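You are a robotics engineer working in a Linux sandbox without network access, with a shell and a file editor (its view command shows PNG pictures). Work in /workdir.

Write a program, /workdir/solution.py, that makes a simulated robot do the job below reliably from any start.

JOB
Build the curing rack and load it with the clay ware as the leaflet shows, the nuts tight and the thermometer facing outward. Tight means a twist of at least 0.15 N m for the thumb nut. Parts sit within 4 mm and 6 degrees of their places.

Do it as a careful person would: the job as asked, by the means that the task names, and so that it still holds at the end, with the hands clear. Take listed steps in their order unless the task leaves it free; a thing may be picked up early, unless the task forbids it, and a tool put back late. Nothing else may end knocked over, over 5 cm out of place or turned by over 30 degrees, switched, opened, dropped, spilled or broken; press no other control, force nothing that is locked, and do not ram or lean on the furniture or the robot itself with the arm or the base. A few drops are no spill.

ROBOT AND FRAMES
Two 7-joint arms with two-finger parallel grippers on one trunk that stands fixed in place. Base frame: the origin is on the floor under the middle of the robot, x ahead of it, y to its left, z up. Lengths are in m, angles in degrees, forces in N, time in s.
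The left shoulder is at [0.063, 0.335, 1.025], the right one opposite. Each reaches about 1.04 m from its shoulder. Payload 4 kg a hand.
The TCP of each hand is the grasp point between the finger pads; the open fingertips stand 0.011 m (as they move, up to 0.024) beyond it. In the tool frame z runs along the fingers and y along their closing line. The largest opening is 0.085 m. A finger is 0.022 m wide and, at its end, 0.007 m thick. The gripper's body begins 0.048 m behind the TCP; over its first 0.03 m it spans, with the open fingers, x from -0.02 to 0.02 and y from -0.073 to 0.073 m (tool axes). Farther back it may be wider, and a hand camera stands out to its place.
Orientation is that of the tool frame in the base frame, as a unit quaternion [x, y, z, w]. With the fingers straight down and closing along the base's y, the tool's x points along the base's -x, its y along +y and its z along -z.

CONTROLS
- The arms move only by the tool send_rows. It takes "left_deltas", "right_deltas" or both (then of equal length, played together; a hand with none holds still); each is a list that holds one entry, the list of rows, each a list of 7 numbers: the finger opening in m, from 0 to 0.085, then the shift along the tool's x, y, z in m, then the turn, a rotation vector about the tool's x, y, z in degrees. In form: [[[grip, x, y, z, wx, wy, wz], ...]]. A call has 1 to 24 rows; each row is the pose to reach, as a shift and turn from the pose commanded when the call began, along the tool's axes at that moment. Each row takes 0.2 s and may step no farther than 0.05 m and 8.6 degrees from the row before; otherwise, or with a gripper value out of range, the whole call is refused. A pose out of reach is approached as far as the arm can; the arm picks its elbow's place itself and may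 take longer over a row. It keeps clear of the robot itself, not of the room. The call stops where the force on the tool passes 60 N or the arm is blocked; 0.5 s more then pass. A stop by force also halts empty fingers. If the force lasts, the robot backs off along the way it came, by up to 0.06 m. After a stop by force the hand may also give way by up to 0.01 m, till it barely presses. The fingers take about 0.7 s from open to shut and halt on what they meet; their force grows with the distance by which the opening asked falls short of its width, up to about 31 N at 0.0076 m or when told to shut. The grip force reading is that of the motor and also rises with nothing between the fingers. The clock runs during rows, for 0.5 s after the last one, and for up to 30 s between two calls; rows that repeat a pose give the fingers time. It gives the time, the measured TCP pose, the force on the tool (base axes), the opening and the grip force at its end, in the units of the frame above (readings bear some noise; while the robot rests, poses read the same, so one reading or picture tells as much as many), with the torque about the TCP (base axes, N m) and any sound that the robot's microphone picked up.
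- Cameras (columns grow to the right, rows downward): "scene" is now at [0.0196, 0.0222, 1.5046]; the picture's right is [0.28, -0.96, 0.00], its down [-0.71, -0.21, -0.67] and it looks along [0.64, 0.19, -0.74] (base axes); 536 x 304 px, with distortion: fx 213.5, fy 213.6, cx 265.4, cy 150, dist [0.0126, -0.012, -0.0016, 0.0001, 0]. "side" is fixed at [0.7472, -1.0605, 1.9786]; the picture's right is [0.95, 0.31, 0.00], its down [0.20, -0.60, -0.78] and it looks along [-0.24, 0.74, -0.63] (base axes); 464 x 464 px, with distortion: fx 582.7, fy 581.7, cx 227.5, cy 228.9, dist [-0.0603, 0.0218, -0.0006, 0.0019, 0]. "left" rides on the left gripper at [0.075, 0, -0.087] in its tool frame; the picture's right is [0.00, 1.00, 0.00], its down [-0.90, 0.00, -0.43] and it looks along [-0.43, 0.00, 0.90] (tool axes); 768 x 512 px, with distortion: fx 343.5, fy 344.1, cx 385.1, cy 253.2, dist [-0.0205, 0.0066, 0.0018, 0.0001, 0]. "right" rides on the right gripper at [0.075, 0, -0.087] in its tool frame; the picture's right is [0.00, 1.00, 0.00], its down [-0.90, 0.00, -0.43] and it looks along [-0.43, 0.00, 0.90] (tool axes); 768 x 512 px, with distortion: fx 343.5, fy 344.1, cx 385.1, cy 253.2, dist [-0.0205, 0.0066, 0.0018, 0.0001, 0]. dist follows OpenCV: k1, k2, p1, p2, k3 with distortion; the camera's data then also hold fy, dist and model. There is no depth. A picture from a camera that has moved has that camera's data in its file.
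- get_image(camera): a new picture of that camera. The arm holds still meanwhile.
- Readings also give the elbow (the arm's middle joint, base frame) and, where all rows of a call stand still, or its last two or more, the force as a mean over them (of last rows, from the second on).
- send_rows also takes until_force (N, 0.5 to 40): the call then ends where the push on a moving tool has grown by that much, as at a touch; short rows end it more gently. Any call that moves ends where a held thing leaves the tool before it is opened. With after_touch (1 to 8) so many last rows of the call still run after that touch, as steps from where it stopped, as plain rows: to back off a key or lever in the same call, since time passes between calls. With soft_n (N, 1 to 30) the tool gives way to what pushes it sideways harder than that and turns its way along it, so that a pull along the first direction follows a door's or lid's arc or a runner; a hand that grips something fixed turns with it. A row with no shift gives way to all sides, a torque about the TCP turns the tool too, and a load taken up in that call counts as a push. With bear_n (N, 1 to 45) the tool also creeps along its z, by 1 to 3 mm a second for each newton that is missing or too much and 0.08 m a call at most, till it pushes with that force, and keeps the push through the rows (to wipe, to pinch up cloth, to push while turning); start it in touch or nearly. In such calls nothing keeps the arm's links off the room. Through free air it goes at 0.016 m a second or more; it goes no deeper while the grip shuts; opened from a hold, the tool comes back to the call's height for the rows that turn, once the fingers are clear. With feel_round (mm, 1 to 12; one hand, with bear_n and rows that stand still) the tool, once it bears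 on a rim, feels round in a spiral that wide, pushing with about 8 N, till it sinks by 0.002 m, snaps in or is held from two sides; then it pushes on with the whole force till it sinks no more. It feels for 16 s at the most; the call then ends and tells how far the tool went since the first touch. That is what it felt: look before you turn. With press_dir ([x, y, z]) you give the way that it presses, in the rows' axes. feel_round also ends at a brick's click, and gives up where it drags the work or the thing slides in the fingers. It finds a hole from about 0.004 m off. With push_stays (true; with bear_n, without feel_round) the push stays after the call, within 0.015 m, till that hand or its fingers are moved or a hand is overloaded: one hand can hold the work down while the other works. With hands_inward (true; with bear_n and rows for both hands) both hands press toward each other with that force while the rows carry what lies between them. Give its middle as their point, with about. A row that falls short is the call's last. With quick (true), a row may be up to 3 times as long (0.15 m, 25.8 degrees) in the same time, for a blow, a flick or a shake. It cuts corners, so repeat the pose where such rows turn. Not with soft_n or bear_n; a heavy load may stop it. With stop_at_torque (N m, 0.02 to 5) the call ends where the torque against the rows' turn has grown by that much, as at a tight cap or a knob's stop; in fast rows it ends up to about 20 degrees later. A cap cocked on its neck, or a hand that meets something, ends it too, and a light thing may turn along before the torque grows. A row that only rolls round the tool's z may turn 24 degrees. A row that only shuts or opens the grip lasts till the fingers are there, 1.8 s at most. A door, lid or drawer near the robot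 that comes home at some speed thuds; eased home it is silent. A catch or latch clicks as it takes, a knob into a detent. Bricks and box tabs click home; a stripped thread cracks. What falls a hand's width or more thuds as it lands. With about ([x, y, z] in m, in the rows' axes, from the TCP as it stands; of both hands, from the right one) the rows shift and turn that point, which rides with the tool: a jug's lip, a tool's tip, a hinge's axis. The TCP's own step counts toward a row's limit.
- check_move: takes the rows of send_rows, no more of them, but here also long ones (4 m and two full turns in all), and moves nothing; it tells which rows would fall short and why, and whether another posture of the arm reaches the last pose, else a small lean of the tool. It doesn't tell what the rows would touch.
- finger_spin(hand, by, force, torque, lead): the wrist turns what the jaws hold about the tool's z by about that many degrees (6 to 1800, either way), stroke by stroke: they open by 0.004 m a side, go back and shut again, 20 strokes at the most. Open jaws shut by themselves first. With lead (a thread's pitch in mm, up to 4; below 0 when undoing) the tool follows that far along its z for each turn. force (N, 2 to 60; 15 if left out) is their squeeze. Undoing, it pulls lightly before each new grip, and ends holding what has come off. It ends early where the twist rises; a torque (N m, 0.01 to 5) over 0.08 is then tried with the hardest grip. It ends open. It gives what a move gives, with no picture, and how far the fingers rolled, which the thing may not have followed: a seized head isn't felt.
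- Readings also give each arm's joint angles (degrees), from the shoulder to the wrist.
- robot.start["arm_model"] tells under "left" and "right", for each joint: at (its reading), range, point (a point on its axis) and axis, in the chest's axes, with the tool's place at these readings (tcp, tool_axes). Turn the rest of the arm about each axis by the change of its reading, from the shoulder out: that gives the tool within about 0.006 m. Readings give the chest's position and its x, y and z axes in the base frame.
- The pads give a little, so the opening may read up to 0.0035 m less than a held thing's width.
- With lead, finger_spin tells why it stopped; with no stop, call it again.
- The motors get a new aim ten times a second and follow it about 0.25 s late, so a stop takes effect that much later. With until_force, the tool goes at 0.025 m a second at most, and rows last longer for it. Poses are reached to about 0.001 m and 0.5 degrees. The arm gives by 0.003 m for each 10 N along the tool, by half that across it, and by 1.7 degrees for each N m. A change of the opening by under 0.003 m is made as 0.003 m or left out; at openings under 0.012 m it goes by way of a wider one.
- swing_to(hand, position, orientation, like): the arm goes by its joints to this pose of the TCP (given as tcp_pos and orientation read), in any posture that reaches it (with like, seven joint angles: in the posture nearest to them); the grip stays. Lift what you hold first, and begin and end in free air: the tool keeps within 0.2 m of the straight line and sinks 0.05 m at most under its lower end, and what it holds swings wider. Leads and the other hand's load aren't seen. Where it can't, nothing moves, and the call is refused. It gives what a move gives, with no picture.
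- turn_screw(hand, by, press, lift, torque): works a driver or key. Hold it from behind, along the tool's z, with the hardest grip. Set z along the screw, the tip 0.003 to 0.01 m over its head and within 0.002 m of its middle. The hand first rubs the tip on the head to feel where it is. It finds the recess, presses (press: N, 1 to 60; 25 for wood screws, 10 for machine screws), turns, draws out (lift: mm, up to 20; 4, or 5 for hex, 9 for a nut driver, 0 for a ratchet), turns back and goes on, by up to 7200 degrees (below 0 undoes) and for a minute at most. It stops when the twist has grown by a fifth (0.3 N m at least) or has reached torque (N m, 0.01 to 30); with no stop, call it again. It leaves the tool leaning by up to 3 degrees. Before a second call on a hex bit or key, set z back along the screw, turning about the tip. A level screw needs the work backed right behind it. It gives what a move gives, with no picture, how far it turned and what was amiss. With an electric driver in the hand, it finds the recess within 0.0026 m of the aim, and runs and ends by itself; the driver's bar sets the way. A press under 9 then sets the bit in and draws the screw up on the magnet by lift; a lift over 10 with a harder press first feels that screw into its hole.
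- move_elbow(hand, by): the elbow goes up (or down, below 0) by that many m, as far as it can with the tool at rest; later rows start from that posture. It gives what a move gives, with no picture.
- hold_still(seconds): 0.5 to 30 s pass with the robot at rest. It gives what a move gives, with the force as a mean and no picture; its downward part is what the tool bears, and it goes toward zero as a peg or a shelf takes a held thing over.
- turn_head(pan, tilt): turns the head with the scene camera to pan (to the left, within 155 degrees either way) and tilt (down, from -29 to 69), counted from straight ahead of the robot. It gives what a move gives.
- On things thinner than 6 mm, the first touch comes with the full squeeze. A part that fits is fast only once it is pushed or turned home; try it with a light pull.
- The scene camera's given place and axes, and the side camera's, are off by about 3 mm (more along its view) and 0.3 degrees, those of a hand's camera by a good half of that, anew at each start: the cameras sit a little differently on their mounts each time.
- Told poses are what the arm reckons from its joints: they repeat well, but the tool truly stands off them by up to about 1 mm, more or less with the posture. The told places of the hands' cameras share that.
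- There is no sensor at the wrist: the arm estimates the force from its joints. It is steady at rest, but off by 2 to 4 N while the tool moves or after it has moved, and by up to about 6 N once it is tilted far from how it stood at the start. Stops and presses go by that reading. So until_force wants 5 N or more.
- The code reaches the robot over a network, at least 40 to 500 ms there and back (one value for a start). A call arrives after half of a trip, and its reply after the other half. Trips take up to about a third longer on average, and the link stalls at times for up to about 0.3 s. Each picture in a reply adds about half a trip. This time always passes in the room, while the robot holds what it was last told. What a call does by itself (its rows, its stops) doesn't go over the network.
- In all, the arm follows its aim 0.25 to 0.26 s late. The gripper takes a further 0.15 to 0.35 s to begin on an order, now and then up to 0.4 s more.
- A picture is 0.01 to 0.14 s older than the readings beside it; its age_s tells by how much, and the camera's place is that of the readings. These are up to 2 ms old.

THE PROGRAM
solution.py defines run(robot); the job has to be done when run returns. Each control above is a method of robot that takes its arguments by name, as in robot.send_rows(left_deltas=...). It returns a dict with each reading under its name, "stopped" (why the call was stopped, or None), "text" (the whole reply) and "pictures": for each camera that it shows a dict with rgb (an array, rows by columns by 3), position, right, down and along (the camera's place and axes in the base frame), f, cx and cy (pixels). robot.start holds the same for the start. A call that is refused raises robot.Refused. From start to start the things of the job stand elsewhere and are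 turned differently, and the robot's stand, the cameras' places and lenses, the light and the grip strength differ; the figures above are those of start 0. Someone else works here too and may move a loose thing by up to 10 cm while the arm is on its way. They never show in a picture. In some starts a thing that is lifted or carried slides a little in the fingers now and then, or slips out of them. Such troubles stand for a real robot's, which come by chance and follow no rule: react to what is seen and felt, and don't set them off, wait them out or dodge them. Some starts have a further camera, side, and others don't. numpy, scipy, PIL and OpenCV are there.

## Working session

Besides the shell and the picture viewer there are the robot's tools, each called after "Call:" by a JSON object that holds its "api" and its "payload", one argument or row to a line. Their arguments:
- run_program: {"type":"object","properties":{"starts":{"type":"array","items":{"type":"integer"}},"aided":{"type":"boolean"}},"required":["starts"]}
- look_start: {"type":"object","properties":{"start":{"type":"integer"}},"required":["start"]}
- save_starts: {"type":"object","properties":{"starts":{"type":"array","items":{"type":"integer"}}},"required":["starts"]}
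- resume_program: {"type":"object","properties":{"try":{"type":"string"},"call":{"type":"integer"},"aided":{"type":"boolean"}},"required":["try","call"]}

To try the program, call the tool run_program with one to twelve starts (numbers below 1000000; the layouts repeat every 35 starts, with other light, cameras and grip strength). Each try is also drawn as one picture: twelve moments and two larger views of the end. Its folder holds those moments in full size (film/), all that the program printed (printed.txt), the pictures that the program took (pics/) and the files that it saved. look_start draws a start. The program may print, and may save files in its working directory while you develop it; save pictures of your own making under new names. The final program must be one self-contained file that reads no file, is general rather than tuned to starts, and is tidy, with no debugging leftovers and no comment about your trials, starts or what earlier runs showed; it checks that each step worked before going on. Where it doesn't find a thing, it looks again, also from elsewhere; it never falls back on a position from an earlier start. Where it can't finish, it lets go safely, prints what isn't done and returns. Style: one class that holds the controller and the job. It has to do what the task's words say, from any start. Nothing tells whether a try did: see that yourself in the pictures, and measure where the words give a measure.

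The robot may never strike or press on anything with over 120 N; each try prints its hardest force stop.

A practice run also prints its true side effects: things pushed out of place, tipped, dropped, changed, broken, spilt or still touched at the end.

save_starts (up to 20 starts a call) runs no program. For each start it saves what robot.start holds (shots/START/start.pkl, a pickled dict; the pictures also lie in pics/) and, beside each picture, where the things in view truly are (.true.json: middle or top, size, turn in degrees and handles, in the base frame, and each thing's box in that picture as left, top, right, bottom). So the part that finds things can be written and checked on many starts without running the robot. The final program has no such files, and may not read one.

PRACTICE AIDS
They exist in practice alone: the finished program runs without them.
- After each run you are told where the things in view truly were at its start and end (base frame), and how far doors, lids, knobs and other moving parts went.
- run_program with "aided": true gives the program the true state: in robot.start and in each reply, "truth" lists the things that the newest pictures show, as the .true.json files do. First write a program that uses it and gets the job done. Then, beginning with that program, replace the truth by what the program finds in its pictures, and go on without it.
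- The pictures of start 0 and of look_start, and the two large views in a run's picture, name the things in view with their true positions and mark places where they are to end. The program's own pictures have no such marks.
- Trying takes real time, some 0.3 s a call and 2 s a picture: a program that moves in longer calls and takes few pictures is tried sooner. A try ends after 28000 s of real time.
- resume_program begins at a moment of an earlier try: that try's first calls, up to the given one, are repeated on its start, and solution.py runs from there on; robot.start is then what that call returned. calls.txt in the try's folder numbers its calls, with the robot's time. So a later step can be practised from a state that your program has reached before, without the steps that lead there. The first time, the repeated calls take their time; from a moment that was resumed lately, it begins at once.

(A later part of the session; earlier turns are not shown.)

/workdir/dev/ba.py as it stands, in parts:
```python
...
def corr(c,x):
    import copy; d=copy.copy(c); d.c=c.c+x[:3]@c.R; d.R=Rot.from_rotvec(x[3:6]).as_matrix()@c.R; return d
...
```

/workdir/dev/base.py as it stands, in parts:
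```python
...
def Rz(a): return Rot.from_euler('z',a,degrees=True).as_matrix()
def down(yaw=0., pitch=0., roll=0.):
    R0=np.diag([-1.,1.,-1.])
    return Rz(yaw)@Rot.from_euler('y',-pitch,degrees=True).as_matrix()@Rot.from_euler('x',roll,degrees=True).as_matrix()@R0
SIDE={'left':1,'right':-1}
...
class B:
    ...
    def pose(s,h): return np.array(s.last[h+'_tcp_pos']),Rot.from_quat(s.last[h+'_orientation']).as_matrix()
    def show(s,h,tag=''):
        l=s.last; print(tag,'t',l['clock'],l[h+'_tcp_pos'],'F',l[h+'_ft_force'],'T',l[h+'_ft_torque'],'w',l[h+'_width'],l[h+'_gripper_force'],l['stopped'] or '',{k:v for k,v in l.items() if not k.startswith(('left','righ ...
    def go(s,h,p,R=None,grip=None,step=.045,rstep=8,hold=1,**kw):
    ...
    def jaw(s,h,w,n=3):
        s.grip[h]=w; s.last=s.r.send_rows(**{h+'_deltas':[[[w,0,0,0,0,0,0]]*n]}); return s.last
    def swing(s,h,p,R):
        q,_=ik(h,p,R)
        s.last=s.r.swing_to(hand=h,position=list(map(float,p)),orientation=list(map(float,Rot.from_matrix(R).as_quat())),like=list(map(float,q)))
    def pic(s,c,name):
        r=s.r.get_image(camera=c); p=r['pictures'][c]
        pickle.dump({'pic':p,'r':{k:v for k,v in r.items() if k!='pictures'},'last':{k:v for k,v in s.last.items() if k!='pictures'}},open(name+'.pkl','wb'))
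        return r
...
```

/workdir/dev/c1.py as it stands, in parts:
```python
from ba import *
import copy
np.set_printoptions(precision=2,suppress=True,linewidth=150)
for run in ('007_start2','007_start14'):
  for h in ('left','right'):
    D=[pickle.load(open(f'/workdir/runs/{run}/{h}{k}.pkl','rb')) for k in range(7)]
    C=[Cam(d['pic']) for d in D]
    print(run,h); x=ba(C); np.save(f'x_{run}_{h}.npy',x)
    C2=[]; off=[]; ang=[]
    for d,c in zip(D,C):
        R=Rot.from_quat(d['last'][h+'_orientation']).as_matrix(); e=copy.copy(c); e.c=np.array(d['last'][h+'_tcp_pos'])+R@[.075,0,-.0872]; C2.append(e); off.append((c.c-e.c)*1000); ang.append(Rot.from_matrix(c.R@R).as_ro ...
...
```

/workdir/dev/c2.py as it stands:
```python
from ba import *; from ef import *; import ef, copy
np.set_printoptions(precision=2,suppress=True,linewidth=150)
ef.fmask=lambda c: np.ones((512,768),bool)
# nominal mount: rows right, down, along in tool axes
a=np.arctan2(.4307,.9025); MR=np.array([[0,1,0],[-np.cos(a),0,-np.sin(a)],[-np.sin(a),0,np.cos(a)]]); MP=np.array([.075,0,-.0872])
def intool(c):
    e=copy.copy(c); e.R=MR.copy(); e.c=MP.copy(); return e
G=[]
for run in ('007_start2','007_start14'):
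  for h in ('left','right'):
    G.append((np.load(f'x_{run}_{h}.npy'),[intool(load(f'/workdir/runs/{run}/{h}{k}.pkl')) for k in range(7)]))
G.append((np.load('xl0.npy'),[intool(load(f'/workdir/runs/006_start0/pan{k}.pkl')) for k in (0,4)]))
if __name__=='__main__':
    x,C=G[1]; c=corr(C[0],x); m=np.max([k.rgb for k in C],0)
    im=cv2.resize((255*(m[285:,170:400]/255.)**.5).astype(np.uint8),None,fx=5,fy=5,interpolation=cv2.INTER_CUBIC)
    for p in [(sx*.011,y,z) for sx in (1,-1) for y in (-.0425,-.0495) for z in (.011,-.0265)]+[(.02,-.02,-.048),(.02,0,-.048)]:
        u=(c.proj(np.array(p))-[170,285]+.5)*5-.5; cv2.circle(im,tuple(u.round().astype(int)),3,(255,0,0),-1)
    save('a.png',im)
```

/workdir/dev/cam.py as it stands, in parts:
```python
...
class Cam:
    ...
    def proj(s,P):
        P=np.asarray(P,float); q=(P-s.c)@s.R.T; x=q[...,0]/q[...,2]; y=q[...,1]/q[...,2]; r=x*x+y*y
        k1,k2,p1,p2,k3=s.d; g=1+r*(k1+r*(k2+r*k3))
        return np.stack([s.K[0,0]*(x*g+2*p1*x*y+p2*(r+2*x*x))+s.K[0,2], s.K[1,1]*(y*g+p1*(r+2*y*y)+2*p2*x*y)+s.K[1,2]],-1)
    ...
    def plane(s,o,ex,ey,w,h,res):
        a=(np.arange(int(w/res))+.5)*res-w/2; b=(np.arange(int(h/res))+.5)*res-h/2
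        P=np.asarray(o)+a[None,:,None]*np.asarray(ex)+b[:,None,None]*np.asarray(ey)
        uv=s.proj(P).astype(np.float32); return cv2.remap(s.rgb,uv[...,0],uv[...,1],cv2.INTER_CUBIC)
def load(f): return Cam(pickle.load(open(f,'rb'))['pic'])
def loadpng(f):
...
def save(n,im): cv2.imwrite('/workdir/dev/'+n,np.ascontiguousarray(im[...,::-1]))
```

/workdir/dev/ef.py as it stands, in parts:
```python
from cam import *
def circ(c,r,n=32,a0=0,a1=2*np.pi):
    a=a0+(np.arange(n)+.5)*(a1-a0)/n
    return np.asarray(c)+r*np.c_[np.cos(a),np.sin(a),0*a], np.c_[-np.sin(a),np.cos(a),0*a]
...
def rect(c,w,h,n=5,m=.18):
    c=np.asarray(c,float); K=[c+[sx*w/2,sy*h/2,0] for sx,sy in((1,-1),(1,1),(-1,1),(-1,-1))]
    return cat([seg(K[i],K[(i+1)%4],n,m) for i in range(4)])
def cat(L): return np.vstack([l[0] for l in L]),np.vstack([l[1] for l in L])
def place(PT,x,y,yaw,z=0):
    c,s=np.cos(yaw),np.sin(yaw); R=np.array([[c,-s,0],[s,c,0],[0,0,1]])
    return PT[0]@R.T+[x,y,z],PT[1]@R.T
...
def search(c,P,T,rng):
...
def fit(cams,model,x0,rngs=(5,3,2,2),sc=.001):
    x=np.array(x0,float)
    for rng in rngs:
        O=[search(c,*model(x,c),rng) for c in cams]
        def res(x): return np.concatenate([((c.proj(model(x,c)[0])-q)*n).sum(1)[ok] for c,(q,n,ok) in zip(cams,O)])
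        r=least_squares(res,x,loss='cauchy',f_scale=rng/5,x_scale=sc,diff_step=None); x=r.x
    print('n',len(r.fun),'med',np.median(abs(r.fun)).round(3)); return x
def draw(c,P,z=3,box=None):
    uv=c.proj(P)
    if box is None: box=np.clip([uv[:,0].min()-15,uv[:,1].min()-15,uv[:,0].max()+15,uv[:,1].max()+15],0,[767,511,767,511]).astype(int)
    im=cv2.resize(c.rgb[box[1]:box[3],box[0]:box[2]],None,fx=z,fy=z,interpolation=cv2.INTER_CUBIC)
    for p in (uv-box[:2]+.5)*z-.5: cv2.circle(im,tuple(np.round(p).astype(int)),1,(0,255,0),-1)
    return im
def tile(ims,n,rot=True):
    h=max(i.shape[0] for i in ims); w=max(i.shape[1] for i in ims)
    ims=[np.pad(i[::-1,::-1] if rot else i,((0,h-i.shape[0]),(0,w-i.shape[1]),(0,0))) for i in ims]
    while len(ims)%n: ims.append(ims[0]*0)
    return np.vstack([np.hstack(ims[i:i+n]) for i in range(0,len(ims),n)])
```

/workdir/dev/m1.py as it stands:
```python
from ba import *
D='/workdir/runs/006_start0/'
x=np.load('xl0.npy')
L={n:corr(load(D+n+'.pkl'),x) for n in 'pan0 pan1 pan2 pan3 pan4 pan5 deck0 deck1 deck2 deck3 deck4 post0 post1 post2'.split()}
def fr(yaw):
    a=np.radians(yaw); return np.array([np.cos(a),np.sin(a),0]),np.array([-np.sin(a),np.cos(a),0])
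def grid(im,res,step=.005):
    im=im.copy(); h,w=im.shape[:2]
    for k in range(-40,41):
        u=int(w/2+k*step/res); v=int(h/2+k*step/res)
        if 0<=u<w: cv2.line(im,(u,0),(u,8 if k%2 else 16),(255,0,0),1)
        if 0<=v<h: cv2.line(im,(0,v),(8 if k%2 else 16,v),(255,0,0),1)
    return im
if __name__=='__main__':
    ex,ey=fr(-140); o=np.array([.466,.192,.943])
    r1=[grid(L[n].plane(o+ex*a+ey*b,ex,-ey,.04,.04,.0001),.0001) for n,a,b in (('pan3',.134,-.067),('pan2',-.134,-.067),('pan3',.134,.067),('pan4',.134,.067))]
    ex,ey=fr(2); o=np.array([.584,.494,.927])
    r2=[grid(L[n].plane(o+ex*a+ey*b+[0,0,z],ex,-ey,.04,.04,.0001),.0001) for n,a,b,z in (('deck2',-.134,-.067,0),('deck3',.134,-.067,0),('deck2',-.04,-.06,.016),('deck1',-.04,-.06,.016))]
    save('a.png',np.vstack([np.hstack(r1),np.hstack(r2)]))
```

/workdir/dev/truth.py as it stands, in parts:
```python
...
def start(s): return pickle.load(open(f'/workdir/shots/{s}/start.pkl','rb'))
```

View /workdir/dev/a.png

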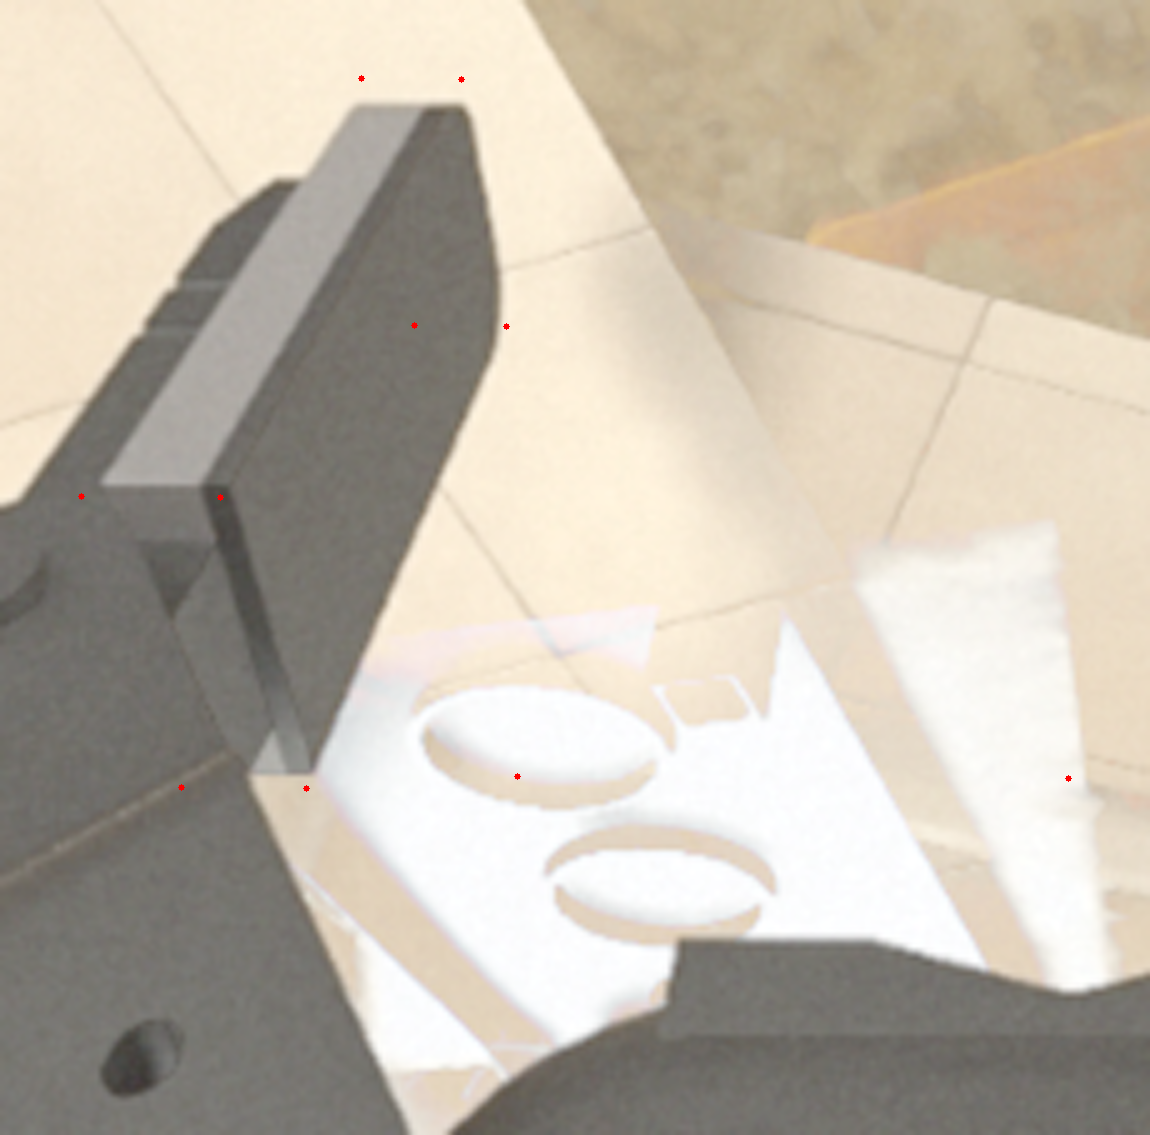

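```bash
cd /workdir/dev; cat > c3.py <<'E'
from c2 import *; from truth import start
x,C=G[1]; c=corr(C[0],x)
SEG=[((365,104),(460,105),0,.0105),((472,125),(497,265),1,-.0425),((490,368),(322,762),1,-.0425),((415,118),(210,475),0,.0105),((352,112),(308,175),0,.0105),((112,484),(198,484),0,.0105),((258,795),(385,1080),0,-.0),((690,939),(865,939),2,-.05),((885,942),(1050,988),2,-.05)]
def p3(u,ax,v):
    d=c.ray((np.array(u)+.5)/5-.5+[170,285]); return c.c+d*(v-c.c[ax])/d[ax]
E0=np.array([[p3(a,ax,v),p3(b,ax,v)] for a,b,ax,v in SEG])
N=[3,4,8,8,3,3,8,5,4]
def model(E):
    P,T=cat([seg(a,b,n,.02) for (a,b),n in zip(E,N)]); m=np.array([1,-1,1]); return np.vstack([P,P*m]),np.vstack([T,T*m])
SIG=np.array([.0012,.0012,.0024,.002,.002,.002])
def calib(cs,E,x0=None,rngs=(14,6,3,2,2)):
    P,T=model(E); x=np.zeros(6) if x0 is None else x0
    for rng in rngs:
        O=[]
        for k in cs:
            if not hasattr(k,'f'): k.f=cv2.GaussianBlur(255*(k.rgb.astype(np.float32)/255)**.5,(0,0),.6); k.m=np.ones((512,768),bool)
            O.append(search(corr(k,x),P,T,rng))
        def res(x):
            uv=corr(cs[0],x).proj(P); return np.concatenate([((uv-q)*n).sum(1)[ok] for q,n,ok in O]+[x/SIG*.3])
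        r=least_squares(res,x,loss='cauchy',f_scale=rng/5,x_scale=SIG); x=r.x
    return x,O,np.median(abs(r.fun))
allc=[(xx,CC) for xx,CC in G]+[(None,[intool(Cam(start(s)['pictures'][h]))]) for s in range(36) for h in ('left','right')]
E=E0.copy()
for it in range(3):
    R=[calib(CC,E) for xx,CC in allc]
    cams=[corr(CC[0],r[0] if (xx is None) else xx) for (xx,CC),r in zip(allc,R)]
    use=range(5) if it<1 else range(len(allc))
    def res(e):
        P,T=model(e.reshape(E.shape)); out=[]
        for i in use:
            uv=cams[i].proj(P)
            out+=[((uv-q)*n).sum(1)[ok] for q,n,ok in R[i][1]]
        return np.concatenate(out+[(e-E0.ravel())/.002])
    E=least_squares(res,E.ravel(),loss='cauchy',f_scale=.4,x_scale=.001).x.reshape(E.shape)
    X=np.array([r[0] for r in R]); U=np.r_[[1000]*3,[57.3]*3]
    print('it',it,'med',np.median([r[2] for r in R]),max(r[2] for r in R)); print((X[:5]-[g[0] for g in G])*U); print(X[5:].mean(0)*U,X[5:].std(0)*U)
    Q=np.array([[0,0,.02],[0,0,.08]])
    print('px at tip/foot',[ (corr(CC[0],r[0]).proj(Q)-corr(CC[0],xx).proj(Q)).ravel().round(2).tolist() for (xx,CC),r in zip(allc[:5],R)])
np.save('E.npy',E); print((E*1000).reshape(-1,6).round(2).tolist())
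E
time python3 c3.py
```

```text
it 0 med 0.3270328930602182 0.6363889597462231
[[ 0.44  2.53 -0.85 -1.06 -0.17 -0.43]
 [-0.03 -0.05  0.29  0.15 -0.02 -0.09]
 [ 0.11  0.74  1.53 -0.49  0.01  0.23]
 [ 0.6   0.99  0.71 -0.69  0.21 -0.39]
 [-0.15 -0.09  0.91  0.12 -0.09  0.01]]
[ 0.34  1.59  1.04 -0.76  0.11 -0.05] [1.54 1.72 1.44 1.01 0.45 0.33]
px at tip/foot [[-1.78, -0.68, -1.91, 1.63], [0.06, -0.65, -0.06, -0.81], [-0.45, 1.66, -0.11, 1.46], [0.09, 1.89, 0.11, 2.21], [-0.17, -0.12, -0.27, -0.6]]
it 1 med 0.3616871712779949 0.5609985349716533
[[ 0.16  2.   -0.54 -1.05 -0.07  0.03]
 [-0.38 -0.14  0.05  0.11 -0.2  -0.13]
 [ 0.2  -0.71  1.01  0.3   0.04  0.24]
 [-0.96  0.1  -0.02 -0.15 -0.42 -0.1 ]
 [ 0.08 -0.69  0.68  0.33  0.05  0.06]]
[ 0.37  0.12  0.48  0.1   0.13 -0.02] [1.64 1.12 1.43 0.62 0.69 0.62]
px at tip/foot [[-0.9, 0.82, -0.74, 2.55], [-0.09, -0.28, -0.53, -0.39], [-0.55, 0.46, -0.12, -0.54], [0.19, 0.62, -0.69, 0.69], [0.05, 0.07, 0.18, -0.73]]
it 2 med 0.36399463357442025 0.6677766776040694
[[ 0.    1.58 -2.1  -0.9   0.15 -0.01]
 [ 0.5  -0.55  2.04  0.54  0.54 -0.23]
 [-0.02 -4.11  1.04  2.01 -0.06  0.23]
 [-0.21  1.34 -0.3  -0.83 -0.02 -0.1 ]
 [-0.1  -0.77  1.59 -0.03 -0.29 -0.56]]
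[ 0.3  -0.77  0.21  0.45  0.15  0.07] [1.87 2.78 1.6  1.4  0.71 0.56]
px at tip/foot [[0.93, 0.34, 0.91, 2.52], [2.11, -0.96, 2.24, -2.29], [-0.55, -1.01, -0.3, -4.41], [0.56, 1.37, 0.26, 2.45], [-0.92, 2.93, -1.63, 1.57]]
[[10.47, -48.35, 8.66, 10.36, -41.86, 8.37], [6.44, -37.93, 0.03, -5.61, -32.65, -11.84], [-11.25, -42.7, 11.41, -11.53, -42.84, 19.39], [7.9, -46.13, 7.01, 10.31, -44.47, 11.26], [10.99, -48.97, 7.38, 11.28, -48.87, 0.66], [4.52, -56.5, -20.21, -0.87, -44.44, -15.49], [0.16, -143.54, 85.42, -0.05, -190.72, 140.69], [-20.57, 81.45, -47.86, -20.93, 78.75, -47.15], [-21.32, -38.72, -21.42, -24.7, -38.55, -19.11]]
real	0m20.004s
user	0m26.773s
sys	0m0.825s
```

```bash
cd /workdir/dev; cat > c3.py <<'E'
from c2 import *; from truth import start
x,C=G[1]; c=corr(C[0],x)
# all segments run with the dark side on the same hand
SEG=[((365,104),(460,105),0,.0105),((472,125),(497,265),1,-.0425),((490,368),(322,762),1,-.0425),((210,475),(415,118),0,.0105),((308,175),(352,112),0,.0105),((112,484),(198,484),0,.0105),((258,795),(385,1080),0,.0),((690,939),(865,939),2,-.05),((885,942),(1050,988),2,-.05)]
def p3(u,ax,v):
    d=c.ray((np.array(u)+.5)/5-.5+[170,285]); return c.c+d*(v-c.c[ax])/d[ax]
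E0=np.array([[p3(a,ax,v),p3(b,ax,v)] for a,b,ax,v in SEG])
N=[3,4,8,8,3,3,8,5,4]
def build(e):
    e=e.reshape(-1,3); r=E0-c.c; n=np.cross(r[:,0],r[:,1]); n/=np.linalg.norm(n,axis=1)[:,None]
    return c.c+(r+e[:,:2,None]*n[:,None])*(1+e[:,2,None,None]*10)
def model(E):
    P,T=cat([seg(a,b,n,.02) for (a,b),n in zip(E,N)]); m=np.array([1,-1,1]); return np.vstack([P,P*m]),np.vstack([T,-T*m])
SIG=np.array([.0012,.0012,.0024,.002,.002,.002])
def prep(k):
    if not hasattr(k,'g'):
        g=cv2.GaussianBlur(np.log(k.rgb.astype(np.float32).mean(2)+12),(0,0),.7); k.g=np.dstack(np.gradient(g)[::-1])
def prof(k,P,T,s):
    uv=k.proj(P); t=k.proj(P+T*1e-4)-uv; t/=np.linalg.norm(t,axis=1)[:,None]; n=np.c_[t[:,1],-t[:,0]]
    q=(uv[:,None]+s[None,:,None]*n[:,None]).astype(np.float32)
    return uv,n,(cv2.remap(k.g,q[...,0],q[...,1],cv2.INTER_LINEAR)*n[:,None]).sum(2)
def calib(cs,E):
    P,T=model(E); [prep(k) for k in cs]; k=cs[0]
    uv,n,_=prof(k,P,T,np.zeros(1)); J=np.stack([((corr(k,np.eye(6)[i]*1e-4).proj(P)-uv)*n).sum(1)/1e-4 for i in range(3)],1)
    s=np.arange(-40,40.1,.5); g=np.mean([np.clip(prof(k,P,T,s)[2],0,.08) for k in cs],0)
    gr=np.stack(np.meshgrid(*[np.arange(-r,r+.1,.4)*.001 for r in (5,5,8)],indexing='ij'),-1).reshape(-1,3)
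    sc=g[np.arange(len(P)),np.clip(((gr@J.T+40)*2).round().astype(int),0,160)].sum(1)
    x=np.r_[gr[sc.argmax()],0,0,0]
    for rng in (2.5,1.5):
        O=[]; s=np.arange(-rng-.5,rng+.6,.5)
        for k in cs:
            uv,n,g=prof(corr(k,x),P,T,s); j=g[:,1:-1].argmax(1)+1; i=np.arange(len(P)); a,b,d=g[i,j-1],g[i,j],g[i,j+1]
            O.append((uv+(s[j]+.25*(a-d)/np.minimum(a-2*b+d,-1e-6))[:,None]*n,n,(b>.03)&(b>=a)&(b>=d)))
        def res(x):
            uv=corr(cs[0],x).proj(P); return np.concatenate([((uv-q)*n).sum(1)[ok] for q,n,ok in O]+[x/SIG*.3])
        r=least_squares(res,x,loss='cauchy',f_scale=.4,x_scale=SIG); x=r.x
    return x,O,np.median(abs(r.fun))
allc=[(xx,CC) for xx,CC in G]+[(None,[intool(Cam(start(s)['pictures'][h]))]) for s in range(36) for h in ('left','right')]
e=np.zeros(len(E0)*3)
for it in range(4):
    R=[calib(CC,build(e)) for xx,CC in allc]
    cams=[corr(CC[0],r[0] if (xx is None) else xx) for (xx,CC),r in zip(allc,R)]
    use=range(5) if it<2 else range(len(allc))
    X=np.array([r[0] for r in R]); U=np.r_[[1000]*3,[57.3]*3]
    print('it',it,'med',np.median([r[2] for r in R]),max(r[2] for r in R)); 
    if it>1:
      print((X[:5]-[g[0] for g in G])*U); print(X[5:].mean(0)*U,X[5:].std(0)*U)
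      Q=np.array([[0,0,.02],[0,0,.08]])
      print('px at tip/foot',[ (corr(CC[0],r[0]).proj(Q)-corr(CC[0],xx).proj(Q)).ravel().round(2).tolist() for (xx,CC),r in zip(allc[:5],R)])
    def res(e):
        P,T=model(build(e)); out=[]
        for i in use:
            uv=cams[i].proj(P)
            out+=[((uv-q)*n).sum(1)[ok] for q,n,ok in R[i][1]]
        return np.concatenate(out+[e/.002])
    e=least_squares(res,e,loss='cauchy',f_scale=.4,x_scale=.001).x
E=build(e); np.save('E.npy',E); print((E*1000).reshape(-1,6).round(2).tolist())
E
time python3 c3.py
```

```text
it 0 med 0.30439183435952455 0.4483087882205852
it 1 med 0.206856531266547 0.3153319269430723
it 2 med 0.2388990050656396 0.3739309234032957
[[-0.25 -0.28 -0.03  0.19 -0.23  0.12]
 [-0.17 -0.55 -0.01  0.4  -0.07 -0.07]
 [-0.07 -1.75  0.87  1.   -0.1   0.22]
 [ 0.37 -0.75  0.07  0.29  0.2  -0.19]
 [-0.25 -0.96  0.51  0.54 -0.14  0.01]]
[-0.04 -0.88  0.57  0.62 -0.05  0.03] [0.92 0.63 1.53 0.35 0.14 0.11]
px at tip/foot [[-0.85, -0.45, -0.92, -0.63], [0.09, -1.07, -0.12, -1.41], [-0.64, -1.1, -0.45, -2.74], [0.38, 0.28, 0.46, -0.3], [-0.18, -0.59, -0.37, -1.49]]
it 3 med 0.16647790282345495 0.24938288961094257
[[ 0.11 -0.7  -0.12  0.46 -0.08  0.04]
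 [-0.16 -0.8   0.04  0.59 -0.07 -0.08]
 [-0.06 -1.4   0.78  0.71 -0.11  0.19]
 [-0.18 -1.25 -0.05  0.6  -0.06 -0.11]
 [-0.25 -1.22  0.48  0.71 -0.13  0.01]]
[-0.03 -0.92  0.56  0.64 -0.05  0.02] [0.93 0.77 1.51 0.2  0.11 0.11]
px at tip/foot [[-0.8, -1.02, -0.67, -1.44], [0.09, -1.53, -0.12, -2.06], [-0.66, -0.33, -0.49, -1.7], [0.25, -0.4, -0.01, -1.26], [-0.15, -0.94, -0.33, -2.0]]
[[9.78, -48.79, 9.22, 9.66, -42.18, 9.04], [14.03, -38.27, 1.09, 2.92, -38.26, 1.02], [-2.71, -38.55, -2.38, -2.85, -38.76, -30.71], [16.85, -40.17, -30.57, 16.57, -40.13, -1.9], [14.98, -46.02, -5.27, 14.96, -45.85, 1.32], [15.17, -45.18, -29.99, 15.23, -41.1, -29.89], [24.85, -26.78, -52.38, 24.85, -19.41, -61.0], [17.01, -13.19, -52.02, 17.04, -7.07, -52.04], [18.57, -6.2, -53.13, 15.99, -0.62, -53.18]]
real	0m14.441s
user	0m26.718s
sys	0m1.420s
```

```bash
cd /workdir/dev; python3 - <<'E'
s=open('c3.py').read()
s=s.replace("np.log(k.rgb.astype(np.float32).mean(2)+12),(0,0),.7)","((k.rgb.astype(np.float32)/255)**GAM).mean(2)*2,(0,0),.7)").replace("(b>.03)","(b>.02/GAM**2)")
s=s.replace("SIG=np.array([.0012,.0012,.0024,.002,.002,.002])","SIG=np.array([.001,.001,.002,.0016,.0016,.0016]); GAM=float(sys.argv[1])")
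s=s.replace("*(1+e[:,2,None,None]*10)","*(1+e[:,2,None,None]*10*np.array([0,0,0,0,0,0,1,1,1])[:,None,None])")
s=s.replace("""            uv=corr(cs[0],x).proj(P); return np.concatenate([((uv-q)*n).sum(1)[ok] for q,n,ok in O]+[x/SIG*.3])
        r=least_squares(res,x,loss='cauchy',f_scale=.4,x_scale=SIG); x=r.x""","""            uv=corr(cs[0],x).proj(P); w=len(cs)**.5; return np.concatenate([(((uv-q)*n).sum(1)+x[6])[ok] for q,n,ok in O]+[np.tile(x/np.r_[SIG,.3]*.1,40*len(cs))])
        r=least_squares(res,np.r_[x[:6],0],loss='cauchy',f_scale=.4,x_scale=np.r_[SIG,.3]); x=r.x""").replace("return x,O,np.median(abs(r.fun))","return x[:6],[(q-x[6]*n,n,ok) for q,n,ok in O],np.median(abs(r.fun[:-280*len(cs)]))")
open('c3.py','w').write(s)
E
python3 c3.py 2.2 | tail -9; python3 c3.py 1 | tail -9
```

```text
it 3 med 0.1399864123234496 0.2728929641356666
[[ 0.57  0.16  0.18  0.01  0.1  -0.05]
 [ 0.1   0.48 -0.26 -0.16  0.03 -0.11]
 [ 0.02 -0.13  0.75  0.05 -0.08  0.16]
 [ 0.04 -0.2   0.12  0.01  0.08 -0.17]
 [-0.06  0.09  0.21  0.02 -0.07 -0.02]]
[ 0.09  0.28  0.62 -0.02 -0.   -0.01] [1.04 0.98 1.68 0.02 0.05 0.07]
px at tip/foot [[-0.91, -0.4, -0.51, -0.36], [0.06, -0.42, 0.0, 0.05], [-0.68, 0.34, -0.49, -0.11], [0.52, 0.56, 0.36, 0.34], [-0.24, -0.28, -0.3, -0.3]]
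[[10.43, -48.42, 8.57, 10.43, -41.86, 8.48], [6.85, -42.52, 11.39, -5.52, -42.45, 11.33], [-11.24, -42.59, 6.84, -11.45, -42.7, -24.49], [10.67, -44.24, -24.6, 10.48, -44.38, 6.98], [10.64, -49.3, 0.62, 10.66, -49.17, 7.67], [10.27, -48.7, -25.47, 10.4, -44.31, -25.3], [15.29, -31.73, -45.67, 15.29, -22.96, -55.81], [10.23, -14.68, -48.11, 10.26, -7.87, -48.13], [12.32, -6.93, -49.55, 9.49, -0.76, -49.59]]
it 3 med 0.12842459589898614 0.23943708310740386
[[ 0.53  0.18  0.2  -0.02  0.07 -0.07]
 [-0.03  0.06 -0.01 -0.03 -0.01 -0.08]
 [ 0.03 -0.27  1.16  0.05 -0.08  0.17]
 [-0.03 -0.24  0.19  0.    0.05 -0.15]
 [-0.15 -0.27  0.63  0.11 -0.11 -0.04]]
[ 0.05  0.15  0.84 -0.01 -0.01  0.01] [1.06 0.94 1.61 0.04 0.04 0.07]
px at tip/foot [[-0.93, -0.25, -0.58, -0.21], [0.13, 0.01, 0.01, 0.06], [-0.7, 0.94, -0.49, 0.17], [0.55, 0.74, 0.35, 0.45], [-0.23, 0.27, -0.38, -0.21]]
[[10.5, -48.42, 8.62, 10.49, -41.86, 8.52], [6.85, -42.48, 11.41, -5.52, -42.43, 11.34], [-11.22, -42.65, 6.84, -11.43, -42.75, -24.49], [10.65, -44.2, -24.6, 10.45, -44.33, 6.98], [10.64, -49.29, 0.62, 10.66, -49.16, 7.67], [10.38, -48.7, -25.36, 10.45, -44.31, -25.25], [11.79, -33.41, -43.1, 11.8, -24.2, -53.85], [17.06, -13.19, -51.99, 17.09, -7.06, -52.01], [18.3, -6.22, -52.91, 15.72, -0.6, -52.94]]
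```

```bash
cd /workdir/dev; python3 - <<'E'
s=open('c3.py').read()
s=s[:s.index('allc=')].replace("float(sys.argv[1])","1.")
open('fcal.py','w').write(s+"EE=np.load('/workdir/dev/E.npy')\ndef mount(cs): return calib([intool(c) for c in cs],EE)[0]\n")
E
cat > m3.py <<'E'
from fcal import *
D='/workdir/runs/006_start0/'
Rr={n:load(D+n+'.pkl') for n in 'th0 th1 th2 th3 nut0 nut1 pot0 bk0'.split()}
Rr.update({n:load('/workdir/runs/005_start0/'+n+'.pkl') for n in 'ware0 ware1 ware2 ware3'.split()})
xr=mount([Rr['th0'],Rr['th3'],Rr['ware0']]); Rr={n:corr(c,xr) for n,c in Rr.items()}
from m1 import grid
if __name__=='__main__':
  print(xr*1000)
  g=lambda a:(255*(a/255.)**.6).astype(np.uint8)
  ims=[]
  for n,o,ex in (('pot0',[.484,-.084,.955],[0,-1,0]),('bk0',[.467,-.22,.955],[0,-1,0]),('nut1',[.705,-.224,.955],[.9,-.45,0]),('th1',[.724,-.29,.955],[0,-1,0]),('th3',[.731,-.29,.955],[1,0,0]),('nut1',[.544,-.293,.955],[1,0,0])):
    ims.append(grid(g(Rr[n].plane(o,ex,[0,0,-1],.09,.09,.0002)),.0002))
  save('a.png',tile(ims,3,False))
E
python3 m3.py
```

```text
[-0.89 -0.59  0.44 -0.32  1.38  1.33]
```

View /workdir/dev/a.png

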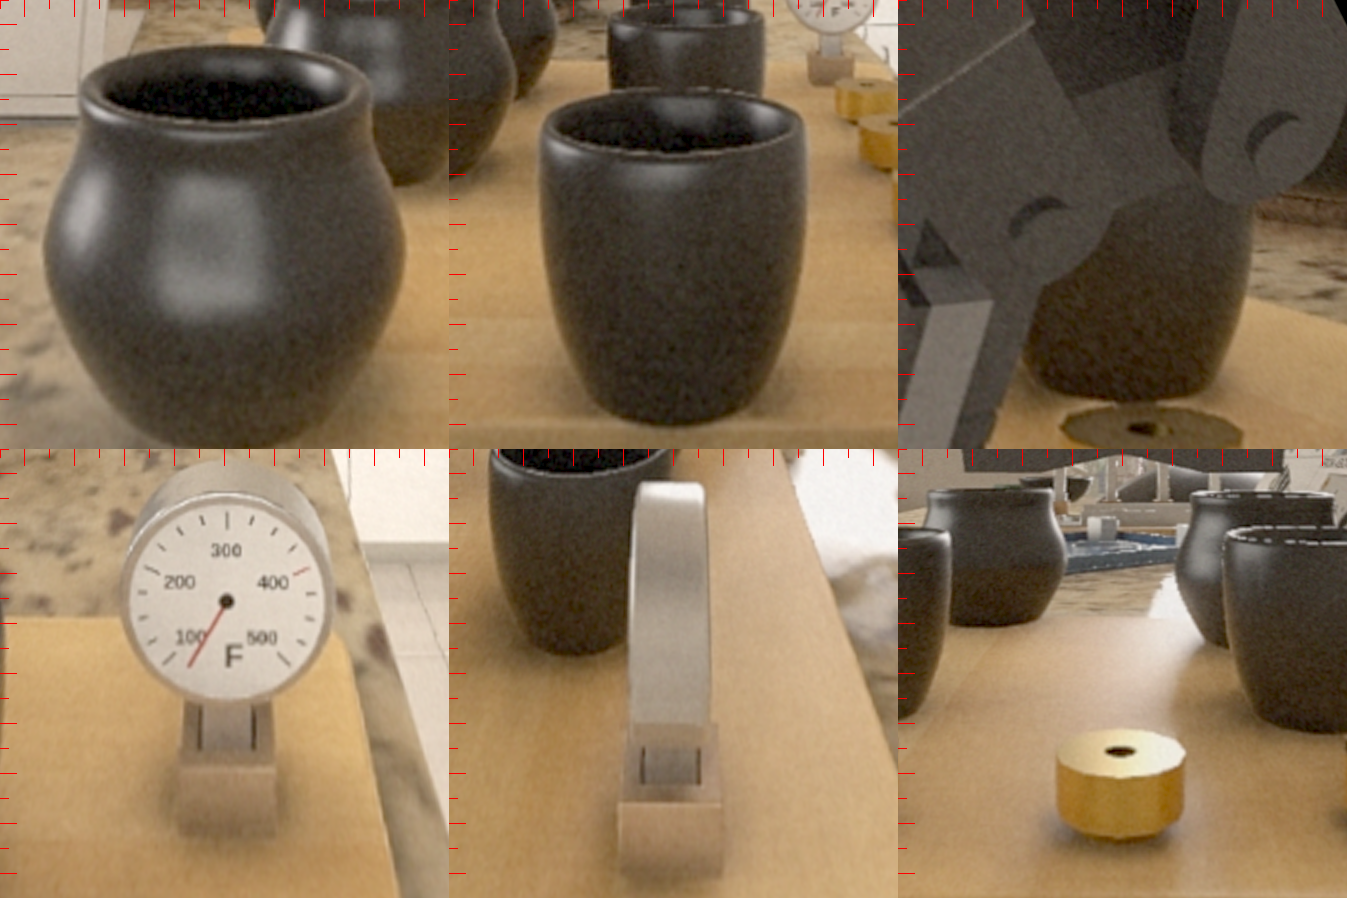

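```bash
cd /workdir/dev; cat > m4.py <<'E'
from m3 import *
from scipy.interpolate import PchipInterpolator
def contour(o,zs,rs,c,n=70):
    f=PchipInterpolator(zs,rs); z=np.linspace(zs[0],zs[-1],n); r=f(z); dr=f(z,1); d=c.c-o; Dh=np.hypot(*d[:2]); ph=np.arctan2(d[1],d[0])
    k=(r-dr*(z-d[2]))/Dh; out=[]
    th=np.arccos(np.clip(k,-1,1)); a=np.linspace(0,2*np.pi,48,endpoint=False)
    Z=np.r_[z,z,0*a+z[0],0*a+z[-1]]; Rr_=np.r_[r,r,0*a+r[0],0*a+r[-1]]; A=np.r_[ph+th,ph-th,a,a]
    P=o+np.c_[Rr_*np.cos(A),Rr_*np.sin(A),Z]; T=np.c_[-np.sin(A),np.cos(A),0*A]
    return P,T,np.r_[abs(k)<1,abs(k)<1,np.ones(96,bool)]
def inside(P,c,o,zs,rs,eps=.0003):
    f=PchipInterpolator(zs,rs); z=np.linspace(zs[0],zs[-1],60); d=P-c.c; t=(o[2]+z[None]-c.c[2])/d[:,2:3]
    q=c.c[:2]+t[...,None]*d[:,None,:2]-o[:2]; return (np.linalg.norm(q,axis=2)<f(z)-eps).any(1)
ZP=np.array([0,.006,.015,.025,.033,.042,.050,.055,.0595]); RP=np.array([.021,.026,.0325,.036,.0355,.032,.0285,.028,.029])
ZB=np.array([0,.006,.015,.025,.035,.045,.0515]); RB=np.array([.0165,.020,.0235,.0258,.0267,.0267,.026])
O=np.array([[.484,-.084,.925],[.603,-.128,.925],[.706,-.130,.925],[.467,-.22,.925],[.601,-.222,.925],[.705,-.224,.925]])
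cams=[Rr[n] for n in 'pot0 bk0 th0 th2 th3 nut1 ware0 ware1 ware2 ware3'.split()]
fm=(np.max([c.rgb.max(2) for c in Rr.values()],0)<110); fm[:290]=0; fm=cv2.dilate(fm.astype(np.uint8),np.ones((15,15)))==0
ef.fmask=lambda c: fm
def parts(x): return [(O[i]+np.r_[x[16+2*i:18+2*i],0],)+((ZP,x[:9]) if i<3 else (ZB,x[9:16])) for i in range(6)]
x=np.r_[RP,RB,np.zeros(12)]
for it in range(2):
    K={}
    for c in cams:
        ps=parts(x); P,T,ok=[np.concatenate(v) for v in zip(*[contour(*p,c) for p in ps])]
        for p in ps: ok&=~inside(P,c,*p)
        K[id(c)]=ok&((P-c.c)@c.R[2]>.05)
    def model(x,c):
        P,T,_=[np.concatenate(v) for v in zip(*[contour(*p,c) for p in parts(x)])]; return P[K[id(c)]],T[K[id(c)]]
    x=fit(cams,model,x,(4,2)); print(x*1000)
save('a.png',tile([draw(c,model(x,c)[0],2,[0,60,520,460]) for c in (cams[0],cams[2])],2))
def nut(x,c): return cat([circ([x[0],x[1],x[2]],x[3],24),circ([x[0],x[1],x[2]],x[4],12)])
print(fit([Rr[n] for n in 'nut0 nut1 ware1 ware3 th3'.split()],nut,[.544,-.293,.94,.0128,.003],(3,2,2))*1000)
def dial(x,c):
    P,T=circ([0,0,0],x[3]); m=np.array([[0,1,0],[0,0,1],[1,0,0.]]); return P@m+x[:3],T@m
print(fit([Rr[n] for n in 'th0 th1 ware2 ware3'.split()],dial,[.724,-.29,.970,.0195],(3,2,2))*1000)
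E
python3 m4.py
```

```text
n 5344 med 0.382
[23.23 26.77 31.77 35.4  34.79 31.24 28.64 29.04 28.3  18.09 20.4  23.63 25.44 26.32 26.5  25.72 -0.18 -0.19 -0.73 -0.76 -0.02 -0.62  0.01  0.13
 -0.2  -0.9  -0.14 -0.3 ]
n 5616 med 0.394
[23.61 27.05 31.16 35.5  34.81 31.27 28.59 28.97 27.94 18.07 20.24 23.7  25.42 26.33 26.53 25.59 -0.15 -0.14 -0.74 -1.16  0.15 -0.56  0.02  0.13
 -0.21 -0.89 -0.12 -0.31]
n 171 med 0.229
[ 543.76 -293.04  939.5    12.67    3.1 ]
n 128 med 0.178
[ 723.45 -290.42  969.77   19.39]
```

View /workdir/dev/a.png

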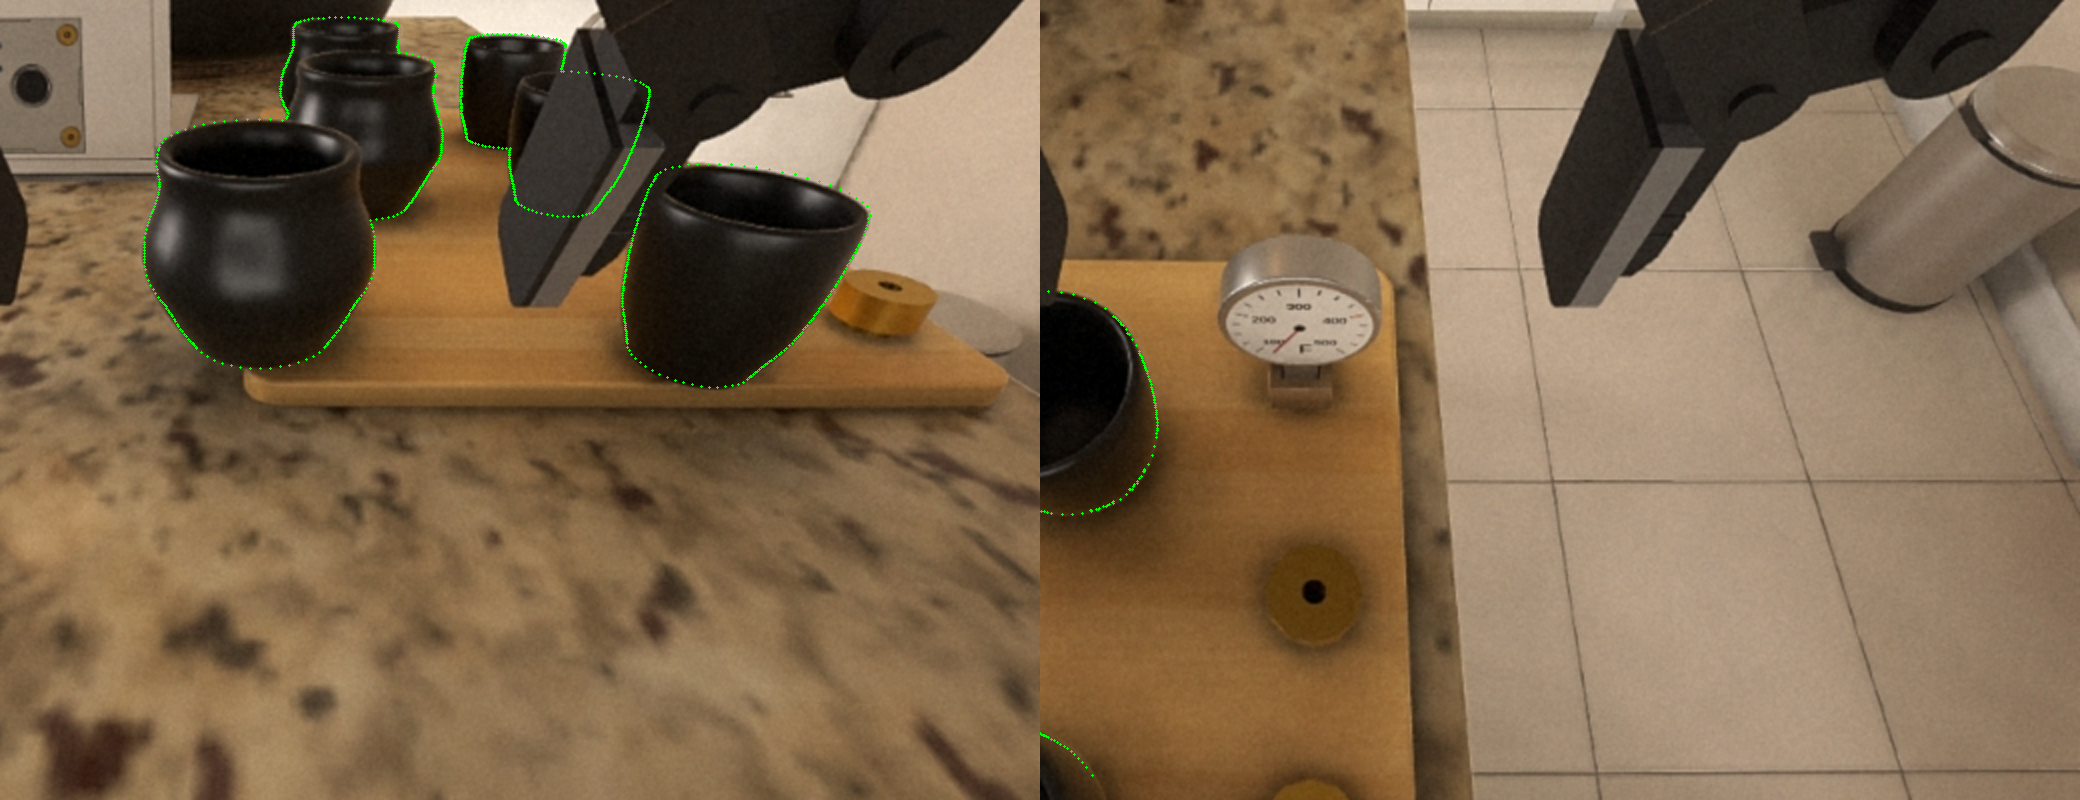

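```bash
cd /workdir; python3 - <<'E'
import re,numpy as np
cam=open('dev/cam.py').read(); cam=cam[:cam.index('def load(f)')]
ef=open('dev/ef.py').read().replace('from cam import *','').replace("print('n',len(r.fun),'med',np.median(abs(r.fun)).round(3)); ","")
fc=open('dev/fcal.py').read(); fc=fc[fc.index('def model(E)'):fc.index('EE=')]
E=np.load('dev/E.npy').round(5).tolist()
lib=open('dev/base.py').read()+cam+ef+'''
import copy
def corr(c,x):
    d=copy.copy(c); d.c=c.c+x[:3]@c.R; d.R=Rot.from_rotvec(x[3:6]).as_matrix()@c.R; return d
_a=np.arctan2(.4307,.9025); MR=np.array([[0,1,0],[-np.cos(_a),0,-np.sin(_a)],[-np.sin(_a),0,np.cos(_a)]]); MP=np.array([.075,0,-.0872])
def intool(c):
    e=copy.copy(c); e.R=MR.copy(); e.c=MP.copy(); return e
N=[3,4,8,8,3,3,8,5,4]
'''+fc+'EE=np.array(%r)\n'%E+'''
S4=[(1,1),(1,-1),(-1,1),(-1,-1)]
def tip(w): return np.sqrt(.0575**2-(w/2-.0055)**2)-.033
class X(B):
    def cal(s,h,x=None):
        if not hasattr(s,'mx'): s.mx={}
        s.mx[h]=calib([intool(Cam(s.pic(h,'cal'+h)['pictures'][h]))],EE)[0] if x is None else np.array(x); print('mount',h,s.mx[h].round(5).tolist())
    def view(s,h,name):
        r=s.pic(h,name); c=Cam(r['pictures'][h]); R=c.R.T@MR; s.tool=(c.c-R@MP,R); s.T=r['truth']; return corr(c,s.mx[h])
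    def exact(s,h,p,R,name='tmp'):
        for i in range(2):
            s.view(h,name); P,Q=s.tool; d=Q.T@(p-P); w=Rot.from_matrix(Q.T@R).as_rotvec(degrees=True)
            print('  err',(d*1000).round(2),w.round(2))
            s.last=s.r.send_rows(**{h+'_deltas':[[[s.grip[h],*map(float,d),*map(float,w)]]*3]})
        s.view(h,name); P,Q=s.tool; print('  err',(Q.T@(p-P)*1000).round(2),Rot.from_matrix(Q.T@R).as_rotvec(degrees=True).round(2))
    def rel(s,h,d,n=4,hold=1,**kw):
        d=s.pose(h)[1].T@np.array(d,float); rows=[[s.grip[h],*map(float,d*k/n),0,0,0] for k in range(1,n+1)]
        s.last=s.r.send_rows(**{h+'_deltas':[rows+[rows[-1]]*hold]},**kw); return s.last
    def tr(s,name,near=None):
        L=[t for t in s.T if name in t['name']]
        if near is not None: L=sorted(L,key=lambda t:np.linalg.norm(np.array(t['centre'][:2])-near[:2]))[:1]
        print('  truth',name,[(t['centre'],t['yaw'],t['tilt']) for t in L]); return L
def socks(x,c): return place(cat([rect([a*.132,b*.063,.943],w,w) for a,b in S4 for w in (.0146,.0208)]),*x[:3])
def at(x,a,b,z): return np.array([x[0],x[1],z])+Rz(np.degrees(x[2]))@[a,b,0]
'''
open('dev/lib.py','w').write(lib)
E
cat dev/lib.py > solution.py; cat >> solution.py <<'E'
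def run(robot):
    b=X(robot); T=robot.start['truth']
    for h in ('left','right'):
        b.swing(h,np.array([.38,.33*SIDE[h],1.14]),down(-45*SIDE[h])); b.cal(h)
    t=[t for t in T if 'pan' in t['name']][0]; x=np.r_[t['centre'][:2],np.radians(t['yaw'])]
    h='right'; b.go(h,[x[0],x[1],1.1],down(90,0)); c=b.view(h,'pan0'); x=fit([c],socks,x); print('pan',x[:2],np.degrees(x[2]))
    pots=sorted([t for t in T if 'pot' in t['name']],key=lambda t:t['centre'][0])
    for k,(t,a) in enumerate(zip(pots,(-.08,0,.08))):
        pitch=0 if k==0 else -20
        R=down(180,pitch) if k else down(90,0); g=np.r_[t['centre'][:2],.925+.028]; off=tip(.071)-.010
        b.go(h,g-R[:,2]*off+[0,0,.11],R,grip=.085); b.view(h,f'pre{k}')
        b.go(h,g-R[:,2]*off,R,step=.02); b.show(h,'down'); b.jaw(h,0.0); b.show(h,'shut')
        b.rel(h,[0,0,.09],4,3); b.show(h,'up'); b.view(h,f'held{k}'); b.tr('pot',g)
        R=down(250,pitch) if k else down(90,0); g=at(x,a,0,.918+.028)
        b.go(h,g-R[:,2]*off+[0,0,.09],R); b.go(h,g-R[:,2]*off+[0,0,.012],R,hold=3); b.show(h,'over'); b.view(h,f'over{k}'); b.tr('pot',g)
        b.rel(h,[0,0,-.016],8,until_force=6); b.show(h,'touch'); b.jaw(h,.085); b.rel(h,[0,0,.1]); b.view(h,f'post{k}'); b.tr('pot',g); print('  want',g)
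    b.go(h,[.38,-.33,1.14],down(90))
    h='left'
    posts=sorted([t for t in T if 'post' in t['name']],key=lambda t:t['centre'][0])
    for k,(t,(sa,sb)) in enumerate(zip(posts[:2],[(1,1),(-1,1)])):
        R=down(t['yaw'],0); g=np.r_[t['centre'][:2],1.008]; off=tip(.014)-.012
        b.go(h,g-R[:,2]*off+[0,0,.08],R,grip=.04); b.view(h,f'ppre{k}')
        b.go(h,g-R[:,2]*off,R,step=.02); b.jaw(h,0.0); b.show(h,'shut')
        b.rel(h,[0,0,.025],5,2); b.show(h,'up'); b.rel(h,[0,0,.095],4,2); b.view(h,f'pheld{k}'); b.tr('post',g)
        R=down(np.degrees(x[2]),0); g=at(x,sa*.132,sb*.063,.918+.083)
        b.go(h,g-R[:,2]*off+[0,0,.12],R); b.go(h,g-R[:,2]*off+[0,0,.03],R,hold=3); b.exact(h,g-R[:,2]*off+[0,0,.03],R,f'pover{k}'); b.tr('post',g); print('  want',g); b.show(h,'over')
        b.rel(h,[0,0,-.034],17,until_force=8); b.show(h,'touch'); b.view(h,f'pin{k}'); b.tr('post',g); b.tr('pan')
        b.rel(h,[0,0,-.008],8,until_force=30); b.show(h,'push'); b.view(h,f'pin{k}'); b.tr('post',g)
        b.jaw(h,.04); b.rel(h,[0,0,.08]); b.view(h,f'pafter{k}'); b.tr('post',g)
E
```

```text
(no output)
```

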